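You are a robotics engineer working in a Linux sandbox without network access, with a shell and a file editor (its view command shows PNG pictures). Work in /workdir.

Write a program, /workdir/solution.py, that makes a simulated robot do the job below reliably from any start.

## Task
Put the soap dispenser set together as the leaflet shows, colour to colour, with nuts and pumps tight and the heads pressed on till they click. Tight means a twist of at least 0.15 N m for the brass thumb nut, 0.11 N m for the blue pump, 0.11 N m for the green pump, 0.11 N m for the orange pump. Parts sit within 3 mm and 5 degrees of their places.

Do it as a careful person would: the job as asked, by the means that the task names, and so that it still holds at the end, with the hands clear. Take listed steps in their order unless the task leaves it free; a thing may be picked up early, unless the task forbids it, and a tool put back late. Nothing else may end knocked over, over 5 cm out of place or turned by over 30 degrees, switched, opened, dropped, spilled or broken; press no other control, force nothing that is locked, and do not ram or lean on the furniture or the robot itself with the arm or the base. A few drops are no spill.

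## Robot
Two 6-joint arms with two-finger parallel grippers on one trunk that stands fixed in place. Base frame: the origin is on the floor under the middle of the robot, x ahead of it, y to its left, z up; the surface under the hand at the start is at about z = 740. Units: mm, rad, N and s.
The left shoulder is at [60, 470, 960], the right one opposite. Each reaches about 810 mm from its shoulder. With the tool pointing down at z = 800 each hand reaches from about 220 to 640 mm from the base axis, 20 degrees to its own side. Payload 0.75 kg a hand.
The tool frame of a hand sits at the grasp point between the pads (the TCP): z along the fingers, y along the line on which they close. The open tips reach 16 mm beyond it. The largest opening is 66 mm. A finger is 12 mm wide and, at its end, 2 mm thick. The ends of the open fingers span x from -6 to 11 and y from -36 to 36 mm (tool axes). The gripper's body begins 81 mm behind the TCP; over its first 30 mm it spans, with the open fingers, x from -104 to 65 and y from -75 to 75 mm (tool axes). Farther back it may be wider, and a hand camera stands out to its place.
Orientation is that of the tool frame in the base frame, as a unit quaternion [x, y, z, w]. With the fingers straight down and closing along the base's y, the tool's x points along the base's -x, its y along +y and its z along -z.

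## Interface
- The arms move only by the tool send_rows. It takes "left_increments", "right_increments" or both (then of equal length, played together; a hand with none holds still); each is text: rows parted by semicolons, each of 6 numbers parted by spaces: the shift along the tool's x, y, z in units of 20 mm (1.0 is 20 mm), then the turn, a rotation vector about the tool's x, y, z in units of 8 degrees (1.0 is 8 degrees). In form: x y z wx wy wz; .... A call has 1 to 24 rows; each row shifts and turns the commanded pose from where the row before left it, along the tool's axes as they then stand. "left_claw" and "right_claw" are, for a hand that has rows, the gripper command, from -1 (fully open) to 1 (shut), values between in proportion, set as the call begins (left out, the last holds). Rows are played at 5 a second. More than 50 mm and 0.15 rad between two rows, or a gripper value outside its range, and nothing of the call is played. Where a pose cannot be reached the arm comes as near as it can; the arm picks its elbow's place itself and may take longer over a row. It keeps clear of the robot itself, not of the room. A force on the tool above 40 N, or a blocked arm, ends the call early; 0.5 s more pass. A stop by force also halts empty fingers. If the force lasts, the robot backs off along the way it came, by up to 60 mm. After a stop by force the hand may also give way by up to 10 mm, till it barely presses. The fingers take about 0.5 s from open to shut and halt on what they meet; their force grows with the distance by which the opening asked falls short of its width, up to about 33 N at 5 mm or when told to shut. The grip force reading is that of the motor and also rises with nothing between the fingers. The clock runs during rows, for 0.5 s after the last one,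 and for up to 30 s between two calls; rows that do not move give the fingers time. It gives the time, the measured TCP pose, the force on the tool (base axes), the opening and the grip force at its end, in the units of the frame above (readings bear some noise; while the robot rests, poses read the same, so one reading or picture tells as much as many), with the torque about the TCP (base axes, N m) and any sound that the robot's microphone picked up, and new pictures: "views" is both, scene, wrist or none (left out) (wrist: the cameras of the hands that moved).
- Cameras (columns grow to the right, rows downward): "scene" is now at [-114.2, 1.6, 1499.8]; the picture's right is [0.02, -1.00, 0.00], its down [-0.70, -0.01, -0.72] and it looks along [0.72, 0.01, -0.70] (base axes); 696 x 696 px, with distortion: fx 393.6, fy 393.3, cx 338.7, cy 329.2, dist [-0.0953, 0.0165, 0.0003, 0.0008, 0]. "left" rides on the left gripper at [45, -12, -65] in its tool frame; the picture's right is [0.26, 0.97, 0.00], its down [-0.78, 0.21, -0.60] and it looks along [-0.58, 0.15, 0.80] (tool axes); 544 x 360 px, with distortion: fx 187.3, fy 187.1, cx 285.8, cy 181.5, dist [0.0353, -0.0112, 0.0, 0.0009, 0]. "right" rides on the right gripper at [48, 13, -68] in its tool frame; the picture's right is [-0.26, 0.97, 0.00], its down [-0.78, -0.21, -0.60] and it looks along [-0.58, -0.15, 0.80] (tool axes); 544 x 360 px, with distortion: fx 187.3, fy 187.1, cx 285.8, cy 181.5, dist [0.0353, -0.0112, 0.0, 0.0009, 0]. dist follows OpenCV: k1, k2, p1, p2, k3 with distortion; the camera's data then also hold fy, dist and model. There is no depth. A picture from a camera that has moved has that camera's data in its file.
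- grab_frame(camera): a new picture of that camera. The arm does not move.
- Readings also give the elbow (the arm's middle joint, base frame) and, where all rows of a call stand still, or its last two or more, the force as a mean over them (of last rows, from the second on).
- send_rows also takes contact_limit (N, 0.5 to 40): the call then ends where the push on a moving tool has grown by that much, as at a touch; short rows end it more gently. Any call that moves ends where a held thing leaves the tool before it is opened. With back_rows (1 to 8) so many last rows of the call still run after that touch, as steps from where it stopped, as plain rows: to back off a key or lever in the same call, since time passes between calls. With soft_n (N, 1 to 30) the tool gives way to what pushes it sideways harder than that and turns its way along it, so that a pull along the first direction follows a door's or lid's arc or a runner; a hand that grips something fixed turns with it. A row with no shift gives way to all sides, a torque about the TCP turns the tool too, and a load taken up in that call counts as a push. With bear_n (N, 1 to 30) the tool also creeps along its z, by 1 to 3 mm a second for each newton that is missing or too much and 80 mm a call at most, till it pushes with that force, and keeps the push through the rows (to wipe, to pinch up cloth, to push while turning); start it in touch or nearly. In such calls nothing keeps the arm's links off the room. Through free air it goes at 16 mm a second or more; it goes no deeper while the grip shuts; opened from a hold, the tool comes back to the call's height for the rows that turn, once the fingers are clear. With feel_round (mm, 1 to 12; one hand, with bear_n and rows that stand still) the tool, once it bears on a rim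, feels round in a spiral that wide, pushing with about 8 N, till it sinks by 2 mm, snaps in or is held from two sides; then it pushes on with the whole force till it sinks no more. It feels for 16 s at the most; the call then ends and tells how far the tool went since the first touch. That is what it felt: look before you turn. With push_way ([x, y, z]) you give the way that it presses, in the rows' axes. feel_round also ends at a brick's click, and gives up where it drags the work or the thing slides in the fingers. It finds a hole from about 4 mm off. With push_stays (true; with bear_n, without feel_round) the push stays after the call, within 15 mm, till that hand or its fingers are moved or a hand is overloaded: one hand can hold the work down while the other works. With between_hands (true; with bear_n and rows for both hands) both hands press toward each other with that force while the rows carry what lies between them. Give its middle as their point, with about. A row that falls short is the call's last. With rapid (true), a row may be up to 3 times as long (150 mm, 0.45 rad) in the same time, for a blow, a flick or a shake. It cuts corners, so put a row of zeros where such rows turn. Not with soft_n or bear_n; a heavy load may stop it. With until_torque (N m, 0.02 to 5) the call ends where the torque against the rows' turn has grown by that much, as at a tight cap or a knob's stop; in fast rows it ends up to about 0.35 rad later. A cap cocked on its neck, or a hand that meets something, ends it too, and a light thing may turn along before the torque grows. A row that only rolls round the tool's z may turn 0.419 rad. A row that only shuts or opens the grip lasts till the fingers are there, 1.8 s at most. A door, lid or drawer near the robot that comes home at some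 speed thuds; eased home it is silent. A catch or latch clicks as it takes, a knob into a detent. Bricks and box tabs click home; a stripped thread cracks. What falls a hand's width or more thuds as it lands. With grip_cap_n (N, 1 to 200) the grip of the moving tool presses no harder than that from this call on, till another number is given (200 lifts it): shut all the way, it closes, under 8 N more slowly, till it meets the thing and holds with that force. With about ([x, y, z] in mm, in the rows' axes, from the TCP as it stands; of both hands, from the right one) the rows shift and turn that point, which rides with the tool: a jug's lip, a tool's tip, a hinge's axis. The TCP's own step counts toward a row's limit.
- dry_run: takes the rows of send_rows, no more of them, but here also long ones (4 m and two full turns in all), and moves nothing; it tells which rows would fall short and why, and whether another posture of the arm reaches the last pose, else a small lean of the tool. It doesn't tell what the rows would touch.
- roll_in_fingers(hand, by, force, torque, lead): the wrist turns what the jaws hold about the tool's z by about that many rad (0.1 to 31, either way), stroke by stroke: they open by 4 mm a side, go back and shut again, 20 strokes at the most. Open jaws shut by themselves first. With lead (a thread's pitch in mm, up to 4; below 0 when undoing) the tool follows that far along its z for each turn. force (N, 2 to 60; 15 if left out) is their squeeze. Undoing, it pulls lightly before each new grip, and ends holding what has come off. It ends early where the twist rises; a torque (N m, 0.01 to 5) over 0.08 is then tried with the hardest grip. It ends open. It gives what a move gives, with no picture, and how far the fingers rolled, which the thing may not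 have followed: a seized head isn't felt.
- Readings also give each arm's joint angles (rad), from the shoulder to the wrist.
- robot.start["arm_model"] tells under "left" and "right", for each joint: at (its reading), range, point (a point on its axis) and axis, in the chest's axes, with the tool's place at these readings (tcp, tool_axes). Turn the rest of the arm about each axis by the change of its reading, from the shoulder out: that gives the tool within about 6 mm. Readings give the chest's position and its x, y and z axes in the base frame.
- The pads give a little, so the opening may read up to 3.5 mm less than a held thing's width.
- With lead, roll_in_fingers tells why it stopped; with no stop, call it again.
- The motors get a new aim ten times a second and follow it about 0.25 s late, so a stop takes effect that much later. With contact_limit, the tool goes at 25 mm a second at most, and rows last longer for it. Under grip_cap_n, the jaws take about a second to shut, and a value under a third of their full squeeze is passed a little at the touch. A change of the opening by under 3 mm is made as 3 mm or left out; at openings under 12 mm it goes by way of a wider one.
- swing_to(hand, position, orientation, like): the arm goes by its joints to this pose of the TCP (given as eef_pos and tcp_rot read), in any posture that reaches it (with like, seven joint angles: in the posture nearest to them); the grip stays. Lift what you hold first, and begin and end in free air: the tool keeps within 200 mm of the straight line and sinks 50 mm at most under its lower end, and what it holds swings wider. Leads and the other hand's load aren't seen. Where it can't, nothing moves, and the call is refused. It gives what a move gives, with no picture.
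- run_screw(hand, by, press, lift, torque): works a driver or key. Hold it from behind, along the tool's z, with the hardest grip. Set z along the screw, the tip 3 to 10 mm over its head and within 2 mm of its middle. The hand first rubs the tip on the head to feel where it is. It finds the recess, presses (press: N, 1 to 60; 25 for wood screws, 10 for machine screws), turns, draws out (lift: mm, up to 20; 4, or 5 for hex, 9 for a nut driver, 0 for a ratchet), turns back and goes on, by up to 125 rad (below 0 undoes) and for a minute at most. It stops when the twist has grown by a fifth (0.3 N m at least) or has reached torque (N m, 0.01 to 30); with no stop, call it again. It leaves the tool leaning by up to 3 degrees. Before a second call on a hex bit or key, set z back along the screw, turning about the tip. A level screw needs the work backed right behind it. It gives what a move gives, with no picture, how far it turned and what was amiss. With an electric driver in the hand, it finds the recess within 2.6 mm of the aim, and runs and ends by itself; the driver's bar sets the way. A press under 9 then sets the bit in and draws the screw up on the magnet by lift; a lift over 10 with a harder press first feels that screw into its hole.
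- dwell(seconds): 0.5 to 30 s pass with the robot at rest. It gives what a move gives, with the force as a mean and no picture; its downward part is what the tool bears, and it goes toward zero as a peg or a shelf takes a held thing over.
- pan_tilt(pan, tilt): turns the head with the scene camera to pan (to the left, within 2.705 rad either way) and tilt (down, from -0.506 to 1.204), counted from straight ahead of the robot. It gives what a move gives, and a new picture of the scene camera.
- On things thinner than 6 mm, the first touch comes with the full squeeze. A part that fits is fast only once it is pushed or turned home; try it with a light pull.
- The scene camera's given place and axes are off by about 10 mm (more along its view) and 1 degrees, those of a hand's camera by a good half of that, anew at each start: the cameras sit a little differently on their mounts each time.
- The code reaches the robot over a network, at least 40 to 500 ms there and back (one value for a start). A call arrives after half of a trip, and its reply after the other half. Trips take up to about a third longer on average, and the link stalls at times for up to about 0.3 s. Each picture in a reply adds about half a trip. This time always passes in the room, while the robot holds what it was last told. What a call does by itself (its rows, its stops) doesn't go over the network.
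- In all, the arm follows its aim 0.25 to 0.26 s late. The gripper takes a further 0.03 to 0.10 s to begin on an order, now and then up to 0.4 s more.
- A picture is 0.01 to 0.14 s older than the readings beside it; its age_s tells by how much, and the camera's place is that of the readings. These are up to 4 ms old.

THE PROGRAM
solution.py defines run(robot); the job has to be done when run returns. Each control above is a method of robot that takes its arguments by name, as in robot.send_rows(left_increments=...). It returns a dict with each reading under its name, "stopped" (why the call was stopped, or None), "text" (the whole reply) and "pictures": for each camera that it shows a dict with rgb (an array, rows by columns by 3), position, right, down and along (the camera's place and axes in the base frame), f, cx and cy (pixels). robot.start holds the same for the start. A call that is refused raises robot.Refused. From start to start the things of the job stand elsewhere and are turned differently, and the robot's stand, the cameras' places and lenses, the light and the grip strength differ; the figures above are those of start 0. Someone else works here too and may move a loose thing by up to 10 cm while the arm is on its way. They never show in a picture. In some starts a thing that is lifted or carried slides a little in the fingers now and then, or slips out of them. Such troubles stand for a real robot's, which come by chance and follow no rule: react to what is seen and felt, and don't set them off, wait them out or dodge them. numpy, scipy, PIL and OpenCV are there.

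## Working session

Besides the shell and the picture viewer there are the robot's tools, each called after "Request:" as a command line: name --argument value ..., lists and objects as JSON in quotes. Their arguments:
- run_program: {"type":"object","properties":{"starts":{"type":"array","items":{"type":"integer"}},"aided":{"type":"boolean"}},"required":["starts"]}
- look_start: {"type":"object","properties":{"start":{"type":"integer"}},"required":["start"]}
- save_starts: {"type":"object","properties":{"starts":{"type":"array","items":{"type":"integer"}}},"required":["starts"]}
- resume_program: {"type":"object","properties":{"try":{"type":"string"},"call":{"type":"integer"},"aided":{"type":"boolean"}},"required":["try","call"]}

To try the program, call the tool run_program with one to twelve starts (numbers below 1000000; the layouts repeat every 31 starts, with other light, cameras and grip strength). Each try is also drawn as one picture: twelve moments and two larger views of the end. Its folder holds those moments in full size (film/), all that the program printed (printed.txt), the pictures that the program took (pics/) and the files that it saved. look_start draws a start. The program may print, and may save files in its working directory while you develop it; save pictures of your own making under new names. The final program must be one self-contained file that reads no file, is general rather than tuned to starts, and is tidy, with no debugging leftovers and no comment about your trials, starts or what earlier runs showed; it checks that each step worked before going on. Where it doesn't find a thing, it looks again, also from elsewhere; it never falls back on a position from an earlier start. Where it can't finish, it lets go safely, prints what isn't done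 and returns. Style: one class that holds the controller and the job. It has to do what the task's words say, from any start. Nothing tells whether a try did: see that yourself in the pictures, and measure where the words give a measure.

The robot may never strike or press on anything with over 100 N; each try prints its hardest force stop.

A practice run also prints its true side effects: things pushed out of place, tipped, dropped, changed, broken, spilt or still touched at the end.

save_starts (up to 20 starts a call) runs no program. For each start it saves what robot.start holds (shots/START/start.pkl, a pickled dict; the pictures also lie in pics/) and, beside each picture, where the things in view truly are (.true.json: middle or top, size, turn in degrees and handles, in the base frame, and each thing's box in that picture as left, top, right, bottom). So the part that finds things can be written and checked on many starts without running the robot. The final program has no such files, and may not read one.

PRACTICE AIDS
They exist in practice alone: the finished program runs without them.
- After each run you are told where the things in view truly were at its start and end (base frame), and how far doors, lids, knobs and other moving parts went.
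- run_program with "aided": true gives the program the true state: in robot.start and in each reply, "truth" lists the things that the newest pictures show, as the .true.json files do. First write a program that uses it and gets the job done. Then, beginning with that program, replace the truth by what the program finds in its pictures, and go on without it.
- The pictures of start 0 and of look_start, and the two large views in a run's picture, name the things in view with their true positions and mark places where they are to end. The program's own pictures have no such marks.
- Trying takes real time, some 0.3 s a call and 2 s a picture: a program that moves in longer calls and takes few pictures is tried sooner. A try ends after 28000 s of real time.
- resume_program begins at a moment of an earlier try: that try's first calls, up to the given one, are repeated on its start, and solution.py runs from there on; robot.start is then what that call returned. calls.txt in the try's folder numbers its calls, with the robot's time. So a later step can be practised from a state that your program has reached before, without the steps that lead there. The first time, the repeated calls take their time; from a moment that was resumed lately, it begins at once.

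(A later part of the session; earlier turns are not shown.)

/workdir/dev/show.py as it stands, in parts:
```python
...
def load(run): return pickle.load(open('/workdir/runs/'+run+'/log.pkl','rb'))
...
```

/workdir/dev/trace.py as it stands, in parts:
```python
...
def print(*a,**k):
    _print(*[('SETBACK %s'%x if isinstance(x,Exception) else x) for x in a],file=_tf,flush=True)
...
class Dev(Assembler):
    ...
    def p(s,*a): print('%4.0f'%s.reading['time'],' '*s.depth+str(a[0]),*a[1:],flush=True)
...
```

```bash
cd /workdir && cat src/f_survey.py src/e_motion.py
```

```text
    # ---- finding the stand, calibrating and surveying

    def find_stand(self):
        """Finds the stand roughly with the head's camera."""
        for pan, tilt in ((0, 0.85), (0.3, 0.75), (-0.3, 0.75)):
            picture = self.note(self.robot.pan_tilt(pan=pan, tilt=tilt))["pictures"]["scene"]
            axes = np.array([picture[name] for name in ("right", "down", "along")]).T
            view = new_view(picture, pose(axes, picture["position"]), near=False)
            fit = find_plate([view], STAND, TABLE, *WORKSPACE)
            if fit.share > 0.4:
                self.things["stand"] = Record(shape=STAND, T=fit.T)
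                self.things["leaflet"] = Record(shape=LEAFLET, T=find_leaflet([view], fit.T))
                return
        raise Setback("the stand is not to be seen")

    def view_stand(self, hand, count=10):
        """Views of the stand from postures that differ as much as they can, each with the stand's edges in it."""
        stand = self.things["stand"].T
        target = apply(stand, (0, -40 * MIRROR[hand], 30))
        poses = aimed_at(target, 215, range(-180, 180, 20), (5, 20, 35, 50), range(-180, 180, 45))
        q, cost = rate(hand, poses, hand_balls(OPEN), self.obstacles(), self.floor, least=25)
        q, poses = q[cost < 3], poses[cost < 3]
        marks = np.c_[q * [5, 3, 3, 0.8, 1.5, 0.7], 3 * poses[:, :2, 2]]
        chosen = [np.argmax(np.linalg.norm(marks - marks.mean(0), axis=1))]
        while len(chosen) < count:
            chosen.append(np.argmax(np.linalg.norm(marks[:, None] - marks[chosen], axis=2).min(1)))
        views = []
        for view in self.tour(hand, q[chosen]):
            rough = max((fit_shape([view], STAND, lambda x: nudged(T, x), (12, 12, 12, 0.05, 0.05, 0.05), (9, 6, 4, 3, 2))
                         for T in plate_guesses([view], STAND, TABLE, stand[:2, 3], (70, 70))), key=lambda fit: fit.share)
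            view.match = match_edges(view, STAND, rough.T, 2) if rough.share > 0.35 else None
            views.append(view)
        return views

    def tour(self, hand, stops):
        """Views from postures, the nearest one next; those that can't be got at are left out."""
        stops = list(stops)
        while stops:
            q = stops.pop(np.argmin([np.abs((q - self.arms[hand].goal) * SWEEP).sum() for q in stops]))
            try:
                self.travel(hand, q)
            except Setback:
                continue
            yield self.look(hand)

    def calibrate(self, views):
        """Fits both arms' joint offsets and camera mounts, and the stand's pose, to views of the stand."""
        first = self.things["stand"].T
        fingers = {hand: match_fingers([view for view in views if view.hand == hand], MOUNTS[hand]) for hand in HANDS}

        def unpack(x):
            return ({hand: (x[at:at + 6], nudged(MOUNTS[hand], x[at + 6:at + 12])) for hand, at in zip(HANDS, (3, 15))},
                    nudged(first, np.r_[x[:2], 0, 0, 0, x[2]]))

        def gaps(x):
            arms, stand = unpack(x)
            return np.concatenate([edge_gaps(view.match, inverse(camera_pose(view, *arms[view.hand])) @ stand)
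                                   for view in views if view.match]
                                  + [edge_gaps(fingers[hand], inverse(arms[hand][1])) for hand in HANDS])

        spread = np.r_[25, 25, 0.03, np.tile([0.018, 0.008, 0.008, 0.05, 0.03, 0.035, 6, 5, 6, 0.008, 0.008, 0.008], 2)]
        x = zero = np.zeros(len(spread))
        for tolerance, reach in ((30, 0), (8, 0), (3, 4), (1.5, 2), (1.0, 2), (0.8, 0)):
            x = robust_fit(gaps, x, zero, spread, tolerance)
            arms, stand = unpack(x)
            for view in views if reach else ():
                view.T = camera_pose(view, *arms[view.hand])
                view.match = match_edges(view, STAND, stand, reach)
        for hand, arm in self.arms.items():
            arm.goal = arm.goal - arm.offset + arms[hand][0]
            arm.offset, arm.mount = arms[hand]
        leaflet = self.things["leaflet"]
        self.things["stand"].T, leaflet.T = stand, stand @ inverse(first) @ leaflet.T
        return min(fit_level([view for view in views if view.hand == hand], STAND, stand, reaches=(2,)).share
                   for hand in HANDS)

    def view_table(self, hand, cells, count, distances=(190, 230)):
        """Views that between them show points on the table from near by, from above and more than once."""
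        sight = self.arms[hand].sight
        poses = []
        for spot in cells[np.linspace(0, len(cells) - 1, min(len(cells), 14)).astype(int)]:
            toward = np.degrees(np.arctan2(*(spot - SHOULDER[hand])[1::-1]))
            poses += [aimed_at(spot, distance, toward + np.array([0, 30, -30]), range(0, 61, 15),
                               (0, 60, -60, 120, -120, 160, -160)) for distance in distances]
        poses = np.vstack(poses)
        q, cost = rate(hand, poses, hand_balls(OPEN), self.obstacles(), self.floor, least=25)
        able = np.argsort(cost)[:min(np.isfinite(cost).sum(), 700)]
        quality = np.zeros((len(able), len(cells)))
        tall = [thing for thing in self.obstacles() if thing.shape.high[2] > 100]
        for row, T in zip(quality, poses[able]):
            sight.T = T @ self.arms[hand].mount
            rays = sight.T[:3, 3] - cells
            distance = np.linalg.norm(rays, axis=1)
            shown = in_sight(sight, project(sight, cells), 20) & (rays @ sight.T[:3, 2] < 0)
            shown[shown] = unobstructed(sight, cells[shown], tall, 8)
            row[:] = shown * np.clip(2 - distance / 280, 0, 1) * np.minimum(1.2 * rays[:, 2] / distance, 1)
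        need, stops = np.ones(len(cells)), []
        for _ in range(min(count, len(able))):
            best = np.argmax(quality @ need / (1 + 0.04 * cost[able]))
            stops.append(q[able[best]])
            need *= 1 - 0.65 * quality[best]
            quality[np.linalg.norm(poses[able, :3, 3] - poses[able[best], :3, 3], axis=1) < 30] *= 0.5
        return list(self.tour(hand, stops))

    def view_area(self, centre, reach, count):
        """Views of a stretch of the table, each empty hand taking its own side."""
        cells = level_grid(centre, reach, TABLE + 12, 40).reshape(-1, 3)
        views = []
        for hand in [hand for hand in HANDS if not self.arms[hand].held]:
            side = cells if self.arms[OTHER[hand]].held else cells[MIRROR[hand] * cells[:, 1] < 30]
            if len(side) > len(cells) / 4:
                self.set_gap(hand, OPEN)
                views += self.view_table(hand, side, count)
        return views

    def place(self, name, T):
        """Notes where a thing is; what is fitted to the stand goes with it."""
        motion = T @ inverse(self.things[name].T)
        self.things[name].T = T
        for other in self.fitted if name == "stand" else ():
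            self.things[other].T = motion @ self.things[other].T

    def looks_of(self, name):
        """The shape in which a thing shows, the stand with what is fixed on it, and the things that may hide it."""
        parts = [part for part in self.fitted if name == "stand" and part not in self.lost and SHAPES[part].kind != "head"
                 and (part in self.fast or SHAPES[part].kind not in THREADS)]
        bare = SHAPES[name] if name in SHAPES else self.things[name].shape
        return (stand_with(*((part, self.sunk[part]) for part in parts)) if parts else bare,
                self.obstacles(name, *self.lost, *parts))

    def locate(self, name, views, centre, reach, floors=(None,)):
        """Finds a thing in views of a stretch of the table, a part also on floors above it; False if it doesn't show."""
        shape, others = self.looks_of(name)
        if shape.kind in RESTING and shape is not BAR:
            fit = max(filter(None, (find_part(views, shape, others, centre, reach, floor) for floor in floors)),
                      key=lambda fit: fit.score, default=None)
            found = fit is not None and fit.score > (0.4 if floors[0] else 0.3)
        else:
            heights = (TABLE + REST.high[2], TABLE) if shape is BAR else (TABLE,)
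            fit = max((find_plate(views, shape, height, centre, reach, others) for height in heights),
                      key=lambda fit: fit.share)
            found = fit.share > (0.55 if shape is BAR else 0.35)
        if found:
            self.things.setdefault(name, Record(shape=SHAPES[name], T=fit.T))
            self.place(name, fit.T)
        return found

    def is_on_seat(self, name, views):
        """Whether a part that was last seen by its seat is there still, seated or perched on the mouth."""
        if name not in ORDER or not self.homes or self.support_of(name) not in ["stand"] + self.fitted:
            return False
        thing, seat = self.things[name], self.seat_of(name)
        if np.linalg.norm((thing.T - seat)[:2, 3]) > 40:
            return False
        last, views = thing.T, best_views(views, apply(seat, thing.shape.middle), 4)
        turn = heading(inverse(seat) @ last) if thing.shape.kind == "head" else 0
        thing.T = seat @ pose(rot_z(turn), -self.sunk[name] * UP)
        if views and self.sits(name, views):
            self.fitted += [name] * (name not in self.fitted)
            thing.T = self.upright(name)
            return True
        thing.T = last
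        if name in self.fitted:
            self.fitted.remove(name)
            self.fast.discard(name)
            self.done.discard(name)
        return bool(views) and self.refit(name, views, (5, 5, 8, 0.15, 0.15, 0.15), 0.55).seen

    def search(self, name):
        """Looks for a thing where it was last seen, then all over the table, and also on top of other things."""
        areas = [(*WORKSPACE, 11), (WORKSPACE[0], np.add(WORKSPACE[1], 40), 14)]
        if name in self.things:
            thing = self.things[name]
            areas.insert(0, (apply(thing.T, thing.shape.middle)[:2], (130, 130), 5))
        views = []
        self.floor = TABLE + SHAPES[name].high[2]
        for centre, reach, count in areas:
            views += self.view_area(centre, reach, count)
            if views and (self.is_on_seat(name, views) or self.locate(name, views, centre, reach)
                          or (count > 5 and self.locate(name, views, centre, reach, LEDGES))):
                self.lost.discard(name)
                self.searched.add(name)
                self.floor = TABLE
                return
        raise Setback(f"the {name} is not to be found")

    def survey(self):
        """Calibrates the arms and finds all things on the table."""
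        for hand in HANDS:
            self.set_gap(hand, OPEN)
            self.park(hand)
        self.find_stand()
        views = []
        for hand in HANDS:
            views += self.view_stand(hand)
        if self.calibrate(views) < 0.4:
            raise Setback("the arms and the stand don't agree")
        views += self.view_area(*WORKSPACE, 11)
        self.things["leaflet"].T = find_leaflet(views, self.things["stand"].T)
        missing = [name for name in list(SHAPES)[1:] if not self.locate(name, views, *WORKSPACE)]
        toppled = [name for name, thing in self.things.items() if lean(thing.T) > 45 and thing.shape.kind != "pump"]
        for name in missing + toppled:
            self.search(name)
        self.things["rest"] = Record(shape=REST, T=shifted(self.things["neck bar"].T, -REST.high[2] * UP))
        self.things["left nut"], self.things["right nut"] = sorted(
            (self.things["left nut"], self.things["right nut"]), key=lambda nut: -nut.T[1, 3])
        self.homes = {name: thing.T for name, thing in self.things.items()}
        self.area = ConvexHull([apply(thing.T, thing.shape.middle)[:2] for thing in self.obstacles("leaflet")]).equations
        self.floor = TABLE

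# --------------------------------------------------------------- the program

STIFFNESS = np.array([72.0, 230, 260, 80, 90, 10.4])
SAG = np.array([0, 3.0, 2.15, 8, 8, 0]) / 1000
FRICTION = np.array([2.3, 3.8, 3.3, 3, 3.3, 2.6]) / 1000
FRICTION_UNDER_LOAD = 0.0015
ROW_UNITS = np.r_[[20.0] * 3, [np.radians(8)] * 3]
BAR_WEIGHT, FULL_GRIP = 2.8, 200
NO_PUSH = np.zeros(6)
ORDER = ([f"{colour} bottle" for colour in COLOURS[::-1]] + ["neck bar", "left nut", "right nut"]
         + [f"{colour} {kind}" for kind in ("pump", "head") for colour in COLOURS])

# Heights above its seat at which a part hovers, between which it is stirred, and at which it has surely entered.
Mouth = namedtuple("Mouth", "hover upper lower entered")
MOUTHS = {"bottle": Mouth(27, 15, 15, 8), "bar": Mouth(29, 21, 5, 6.5), "nut": Mouth(11, 5, 5, 3),
          "pump": Mouth(15, 5, 5, 5), "head": Mouth(8, 2, 2, 0.7)}
# Heights of a pump above its seat with the tube's tip over the neck, past its rim, past the bar's level and deep inside,
# each with the share of a trial's offset that is kept there.
TUBE_LEVELS = {116: 1, 101: 1, 78: 1, 50: 0.5, 26: 0}
# The offsets at which the tube is tried, across and along the fingers' closing line; it is least sure across it.
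TUBE_TRIALS = ((0, 0), (8, 0), (-8, 0), (0, 7), (0, -7), (16, 0), (-16, 0), (9, 7), (-9, -7), (9, -7), (-9, 7), (24, 0), (-24, 0))
# How far apart a part is tried, and how it is stirred: the radius and rounds of a spiral, a turn,
# and the pushes (N) during it and after it.
Stir = namedtuple("Stir", "apart radius rounds turn push shove")
STIRS = {"bottle": Stir(2, 2.0, 1, 0.04, 0, 0), "bar": Stir(0.7, 4.0, 2, 0.035, 0, 0), "nut": Stir(1, 2.5, 2, 0, 2.5, 3),
         "pump": Stir(1, 1.8, 1, 0, 0, 0), "head": Stir(1, 2.0, 1, 0, 2.5, 9)}
# Where a part enters by little, the top of its counterpart is felt first: how far aside, and how high above the seat.
RIMS = {"nut": (5.0, 6.0), "head": (6.0, 3.0)}
# A thread's travel and pitch, the grips (N) that run it down and tighten it, and the twist (N m) to reach.
THREADS = {"nut": Record(travel=6.5, pitch=1.0, light=12, firm=18, firmest=30, tight=0.2),
           "pump": Record(travel=4.4, pitch=3.0, light=9, firm=15, firmest=24, tight=0.15)}
SNUG, LONG_STROKE, SHORT_STROKE = 0.06, 3.3, 0.8
BOTTLE_PLAY = np.radians(5.5)
SNAP_TRAVEL, SNAP_FORCES, HOME_FORCE = 9.0, (25, 30, 35, 38), 20
# How far a fixture may be dragged out of the way at a time, and how far off it may be left.
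DRAGS = {"pump holder": Record(distances=(20, 40, 70, 110, 160), leeway=30), "stand": Record(distances=(16, 28, 40), leeway=38)}
# Heights at which a part that has got away may have come to lie: on the stand's base, on a bottle, on the bar.
LEDGES = (TABLE + 30, TABLE + 70, TABLE + 113)
CREEP = 10.0
Setback = RuntimeError


class Assembler:
    """Holds the controller, what is known of the table, and the job."""

    def __init__(self, robot):
        self.robot = robot
        self.reading = robot.start
        self.arms = {}
        for hand in HANDS:
            q = self.read_joints(hand)
            self.arms[hand] = Record(offset=np.zeros(6), mount=MOUNTS[hand], aim=q - SAG * gravity_torque(hand, q),
                                     goal=q, drag=np.zeros(6), push=np.zeros(6),
                                     held=None, grip=None, hold=None, sight=None, blocked=[])
        self.things, self.homes, self.area = {}, {}, None
        self.fitted, self.fast, self.done, self.lost = [], set(), set(), set()
        self.sunk, self.dragged, self.searched = dict.fromkeys(ORDER, 0.0), {}, set()
        self.trying, self.failed = None, []
        self.floor = TABLE + 125

    # ---- moving the arms

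    def read_joints(self, hand):
        """The motors' angles, refined by the finer reading of the tool's place."""
        q = np.delete(np.array(self.reading[hand + "_joint angles"], float), 2)
        place = forward(hand, q)[:3, 3]
        J = jacobian(hand, q, place)[:3]
        return q + J.T @ np.linalg.solve(J @ J.T + 2e4 * np.eye(3), self.reading[hand + "_eef_pos"] - place)

    def joints(self, hand):
        return self.read_joints(hand) + self.arms[hand].offset

    def tool(self, hand):
        return forward(hand, self.joints(hand))

    def target(self, hand):
        return forward(hand, self.arms[hand].goal)

    def gap(self, hand):
        return float(self.reading[hand + "_finger_gap"])

    def note(self, reply):
        if "time" in reply:
            self.reading = reply
        return reply

    def command_for(self, hand, q):
        """The motors' aim that brings the soft joints to q, against weight, friction and the wanted push."""
        arm = self.arms[hand]
        wrench = arm.push + np.r_[0, 0, BAR_WEIGHT * (arm.held == "neck bar"), 0, 0, 0]
        torque = jacobian(hand, q, apply(forward(hand, q), PAD)).T @ (wrench * [0.001, 0.001, 0.001, 1, 1, 1])
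        load = gravity_torque(hand, q)
        friction = FRICTION + FRICTION_UNDER_LOAD * np.abs(load - torque)
        return q - arm.offset - SAG * load + arm.drag * friction + torque / STIFFNESS

    def note_stop(self, hand):
        """A stop leaves the motors aiming at about where the arm has got to; the next swing makes that exact."""
        arm = self.arms[hand]
        arm.goal, arm.drag, arm.push = self.joints(hand), np.zeros(6), np.zeros(6)
        arm.aim = self.command_for(hand, arm.goal)

    def send(self, hand, aims, **options):
        """Plays a list of the motors' aims; a stop is a setback, unless it is the one on torque that was asked for."""
        arm = self.arms[hand]
        poses = [forward(hand, aim) for aim in [arm.aim] + aims]
        rows = []
        for before, after in zip(poses, poses[1:]):
            step = to_vector(inverse(before) @ after)
            parts = int(max(np.linalg.norm(step[:3]) / 48, np.linalg.norm(step[3:]) / 0.145)) + 1
            marks = [between(before, after, k / parts) for k in range(parts + 1)]
            rows += [to_vector(inverse(a) @ b) / ROW_UNITS for a, b in zip(marks, marks[1:])]
        arm.aim = aims[-1]
        for first in range(0, len(rows), 24):
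            text = "; ".join(" ".join(f"{value:.5f}" for value in row) for row in rows[first:first + 24])
            reply = self.note(self.robot.send_rows(**{hand + "_increments": text}, **options))
            if reply["stopped"] or "out of reach" in reply["text"]:
                self.note_stop(hand)
                if "torque grew" in (reply["stopped"] or ""):
                    break
                raise Setback(f"the {hand} arm stopped: {reply['stopped'] or 'out of reach'}")
        return reply

    def play(self, hand, path, push=None, **options):
        """Moves through joint angles; a push (N and N m, base axes) is given for each of them or for the last."""
        arm = self.arms[hand]
        pushes = arm.push if push is None else np.array(push, float)
        if pushes.ndim == 1:
            pushes = np.linspace(arm.push, pushes, len(path) + 1)[1:]
        aims = []
        for q, arm.push in zip(path, pushes):
            arm.drag = np.clip(arm.drag + (q - arm.goal) / 0.0012, -1, 1)
            arm.goal = q
            aims.append(self.command_for(hand, q))
        return self.send(hand, aims, **options)

    def follow(self, hand, poses, **options):
        path = joint_path(hand, poses, self.arms[hand].goal, JOINT_SPARE)
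        if path is None:
            raise Setback(f"the {hand} arm can't follow its way")
        return self.play(hand, path, **options)

    def slide(self, hand, T, step=20.0, **options):
        """Moves the tool along a straight line."""
        return self.follow(hand, straight(self.target(hand), T, step), **options)

    def settle(self, hand):
        """Corrects what the soft joints fell short, by their readings; much of that means an obstacle."""
        arm = self.arms[hand]
        extra = np.zeros(6)
        for count in range(4):
            miss = np.linalg.norm((apply(self.target(hand), PAD) - apply(self.tool(hand), PAD)) * [1, 1, 0.6])
            if miss < 1.2 or count == 3:
                break
            short = arm.goal - self.joints(hand)
            extra = (extra + 0.5 * np.clip(short, -0.008, 0.008)) * (arm.drag * np.sign(short) > 0.9)
            arm.drag = np.clip(short / 0.002, -1, 1)
            self.send(hand, [self.command_for(hand, arm.goal) + extra])
        if miss > 5:
            raise Setback(f"something is in the {hand} hand's way")

    def swing(self, hand, q):
        """Goes by the joints, in shorter swings if need be; this also sets the commanded pose anew."""
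        arm = self.arms[hand]
        length = np.abs((q - arm.goal) * SWEEP).max()
        if length < 1:
            arm.drag = np.clip((q - self.joints(hand)) / 0.002, -1, 1)
            aim = self.command_for(hand, q)
            T = forward(hand, aim)
            try:
                reply = self.note(self.robot.swing_to(
                    hand=hand, position=T[:3, 3].tolist(), like=np.insert(aim, 2, 0).tolist(),
                    orientation=Rotation.from_matrix(T[:3, :3]).as_quat().tolist()))
            except self.robot.Refused as refusal:
                if length < 0.08:
                    raise Setback(f"the {hand} arm can't swing: {refusal}") from None
            else:
                arm.aim, arm.goal = aim, q
                if reply["stopped"]:
                    self.note_stop(hand)
                    raise Setback(f"the {hand} arm stopped: {reply['stopped']}")
                return
        halfway = [arm.goal + share * (q - arm.goal) for share in (0.5, 0.35, 0.65)]
        self.swing(hand, max(halfway, key=lambda stop: min(abs(stop[4]), 0.3)))
        self.swing(hand, q)

    def set_gap(self, hand, gap, rows=2, **options):
        claw = float(np.clip(1 - 2 * gap / OPEN, -1, 1))
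        return self.send(hand, [self.arms[hand].aim] * rows, **{hand + "_claw": claw}, **options)

    def look(self, hand):
        """A new view of a hand's camera, with the fingers blanked out."""
        arm = self.arms[hand]
        view = new_view(self.send(hand, [arm.aim], views="wrist")["pictures"][hand], arm.mount)
        paint(view.hidden, view, finger_ends(self.gap(hand)).pieces + finger_roots(self.gap(hand)), np.eye(4))
        view.hidden = cv2.dilate(view.hidden, np.ones((7, 7), np.uint8))
        view.hand, view.joints = hand, self.read_joints(hand)
        view.T = camera_pose(view, arm.offset, arm.mount)
        if self.gap(hand) > OPEN - 3:
            arm.sight = Record(K=view.K, lens=view.lens, hidden=view.hidden)
        if arm.held:
            self.measure_grip(hand, view)
        return view

    def measure_grip(self, hand, view):
        """Finds the held part in the fingers, and blanks it out of the view."""
        arm, tool = self.arms[hand], self.tool(hand)
        thing, hold = self.things[arm.held], arm.hold
        if self.is_empty(hand):
            raise Setback(f"the {arm.held} isn't in the fingers")
        if arm.held not in ORDER:
            return
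        fit = fit_grip(view, thing.shape, tool, hold.grip, hold.swell, self.obstacles())
        hold.unseen = 0 if fit.share > 0.3 else hold.unseen + 1
        if not hold.unseen:
            arm.grip = inverse(tool) @ fit.T
            if fit.slid or not hold.swell:
                hold.grip, hold.swell = arm.grip, (fit.swell, 0.4)
        thing.T = tool @ arm.grip
        covered = paint(np.zeros_like(view.hidden), view, thing.shape.pieces, thing.T)
        view.hidden = view.hidden | cv2.dilate(covered, np.ones((7, 7), np.uint8))

    def is_empty(self, hand):
        return self.gap(hand) < max(self.arms[hand].hold.move.width - 8, 0.8)

    def obstacles(self, *left_out):
        """What stands on the table, but for what a hand holds and the names that are left out."""
        held = [arm.held for arm in self.arms.values()]
        return [thing for name, thing in self.things.items() if name not in held and name not in left_out]

    def balls(self, hand):
        """The hand with what it holds."""
        arm = self.arms[hand]
        balls = hand_balls(round(self.gap(hand)))
        return np.vstack([balls, carried(self.things[arm.held].shape, arm.grip)]) if arm.held else balls

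    def withdraw(self, hand):
        """Draws the hand, with what it holds, out into the open; not in a direction in which that has just failed."""
        arm, T = self.arms[hand], self.target(hand)
        ways = [way for way in (ways_up(T) if arm.held else ways_back(T))
                if all(unit(way[-1]) @ tried < 0.97 for tried in arm.blocked)]
        way = next(filter(None, (way_out(hand, arm.goal, self.balls(hand), self.obstacles(), ways, tolerance)
                                 for tolerance in (1, 4, 10, 40))), None)
        if way is None:
            arm.blocked = []
            return self.swing(hand, raised(hand, arm.goal, STANDOFF))
        arm.blocked.append(unit((way.stops[-1] - T)[:3, 3]))
        for stop in way.stops:
            self.slide(hand, stop, 10)
        arm.blocked = []

    def swing_clear(self, hand, q):
        """Swings to joint angles by a way that is free, if need be after drawing back."""
        for count in range(2):
            if count:
                self.withdraw(hand)
            way = route(hand, self.arms[hand].goal, q, self.balls(hand), self.obstacles(), self.floor)
            for stop in way or ():
                self.swing(hand, stop)
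            if way:
                return
        raise Setback(f"the {hand} arm has no free way")

    def park(self, hand):
        if np.abs(self.arms[hand].goal - PARKED).max() > 0.1:
            self.swing_clear(hand, PARKED)

    def travel(self, hand, q):
        """Goes to joint angles, with the other arm out of the way."""
        self.park(OTHER[hand])
        self.swing_clear(hand, q)
```

```bash
cd /workdir && cat dev/p.py; awk '$2>=1255 && $2<=1330' runs/073_start216/calls.txt | cut -c1-150 | head -70; ls runs/073_start216/pics | sed -n 1,5p; ls runs/073_start216/film; cat runs/073_start216/pics/$(ls runs/073_start216/pics | grep json | sed -n 100p) | head -c 600
```

```text
import cv2,numpy as np,glob,sys
run,a,b=sys.argv[1],int(sys.argv[2]),int(sys.argv[3]); num=lambda f:int(f.split('/')[-1].split('_')[0])
fs=[f for f in sorted(glob.glob('/workdir/runs/%s*/pics/*.png'%run),key=num) if a<=num(f)<=b and 'scene' not in f][:6]
ims=[cv2.putText(cv2.imread(f),f.split('/')[-1],(5,20),0,.6,(0,255,255),2) for f in fs]; ims+=[0*ims[0]]*(len(ims)%2)
cv2.imwrite('/workdir/v/m.png',np.vstack([np.hstack(ims[i:i+2]) for i in range(0,len(ims),2)]))
620 1255.7 s swing_to
621 1256.6 s swing_to
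622 1257.4 s send_rows
623 1258.8 s send_rows
624 1259.6 s send_rows
625 1261.9 s send_rows
626 1263.1 s send_rows
627 1264.0 s send_rows
628 1267.8 s send_rows
629 1268.7 s send_rows
630 1271.6 s send_rows
631 1272.4 s swing_to
632 1274.2 s send_rows
633 1277.2 s send_rows
634 1278.8 s send_rows
635 1279.8 s swing_to
636 1282.6 s swing_to
637 1284.5 s swing_to
638 1286.3 s swing_to
639 1287.1 s send_rows
640 1289.9 s send_rows
641 1290.8 s swing_to
642 1292.3 s swing_to
643 1294.2 s swing_to
644 1295.9 s swing_to
645 1298.7 s swing_to
646 1299.9 s swing_to
647 1300.7 s send_rows
648 1307.0 s send_rows
649 1307.8 s swing_to
650 1309.7 s send_rows
651 1311.0 s swing_to
652 1311.8 s send_rows
653 1315.3 s send_rows
654 1316.1 s swing_to
655 1317.8 s send_rows
656 1320.7 s swing_to
657 1322.6 s swing_to
658 1324.4 s swing_to
659 1325.5 s swing_to
660 1326.4 s send_rows
661 1329.1 s send_rows
662 1330.0 s send_rows
000_left.json
000_left.png
000_right.json
000_right.png
000_scene.json
00_0s.png
01_42s.png
02_114s.png
03_183s.png
04_406s.png
05_628s.png
06_863s.png
07_1067s.png
08_1465s.png
09_1827s.png
10_2371s.png
11_2508s.png
{"position": [459.9, -62.0, 1058.3], "right": [-0.2594, -0.9608, -0.0985], "down": [-0.9297, 0.2207, 0.2948], "along": [-0.2615, 0.1681, -0.9504], "f": 187.3, "cx": 285.8, "cy": 181.5, "fy": 187.1, "dist": [0.0353, -0.0112, 0.0, 0.0009, 0], "model": "radial", "age_s": 0.076}
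```

```bash
cd /workdir && python - <<'E'
import glob,json,os
fs=sorted(glob.glob('runs/073_start216/pics/*_right.json'),key=lambda f:int(os.path.basename(f).split('_')[0]))
for f in fs:
    d=json.load(open(f)); p=d['position']
    n=int(os.path.basename(f).split('_')[0])
    if p[1]<-300 and n>120: print(n,p)
E
```

```text
127 [515.0, -537.1, 1013.5]
129 [507.2, -325.2, 1030.8]
139 [502.3, -483.1, 1038.3]
141 [463.0, -581.5, 1032.9]
143 [309.8, -324.5, 1039.2]
146 [183.8, -540.1, 1013.7]
151 [496.3, -376.7, 1035.8]
682 [608.7, -563.0, 879.7]
684 [611.8, -564.7, 852.1]
687 [598.1, -553.9, 810.5]
689 [596.8, -552.7, 935.9]
709 [626.7, -574.9, 888.7]
714 [622.6, -553.5, 865.2]
824 [426.7, -360.5, 908.4]
829 [320.9, -340.6, 1013.0]
831 [285.9, -369.3, 1001.4]
833 [266.1, -356.6, 997.0]
835 [343.1, -302.6, 971.8]
837 [286.3, -412.7, 972.5]
841 [384.7, -579.3, 852.9]
847 [361.3, -579.1, 1006.3]
849 [337.7, -386.4, 1000.7]
851 [294.4, -417.7, 1013.8]
853 [367.7, -423.8, 997.5]
855 [512.9, -465.3, 1012.9]
1007 [230.5, -315.5, 892.9]
1009 [224.0, -319.1, 864.1]
1012 [220.2, -306.0, 821.3]
1014 [217.7, -309.1, 951.7]
1107 [410.0, -496.5, 877.1]
1114 [330.8, -313.7, 869.6]
1116 [330.8, -313.9, 844.7]
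1119 [341.5, -334.8, 804.8]
1121 [341.2, -332.9, 934.8]
1229 [357.2, -407.6, 868.1]
1231 [356.7, -405.6, 841.8]
1234 [337.8, -394.2, 803.7]
1236 [336.9, -393.6, 854.0]
1313 [241.8, -383.6, 1013.3]
1318 [247.8, -302.8, 896.9]
1320 [247.9, -300.7, 872.0]
1331 [241.3, -380.2, 1012.6]
1342 [277.9, -351.6, 897.0]
1344 [279.8, -351.2, 871.2]
1348 [277.8, -343.0, 825.4]
1350 [276.7, -343.3, 955.4]
```

```bash
cd /workdir && python - <<'E'
import cv2,numpy as np,glob,os
num=lambda f:int(os.path.basename(f).split('_')[0])
fs=[f for f in sorted(glob.glob('runs/073_start216/pics/*_right.png'),key=num) if 684<=num(f)<=730][:6]
ims=[cv2.putText(cv2.imread(f),f.split('/')[-1],(5,20),0,.6,(0,255,255),2) for f in fs]; ims+=[0*ims[0]]*(len(ims)%2)
cv2.imwrite('/workdir/v/m.png',np.vstack([np.hstack(ims[i:i+2]) for i in range(0,len(ims),2)]))
E
```

```text
(no output)
```

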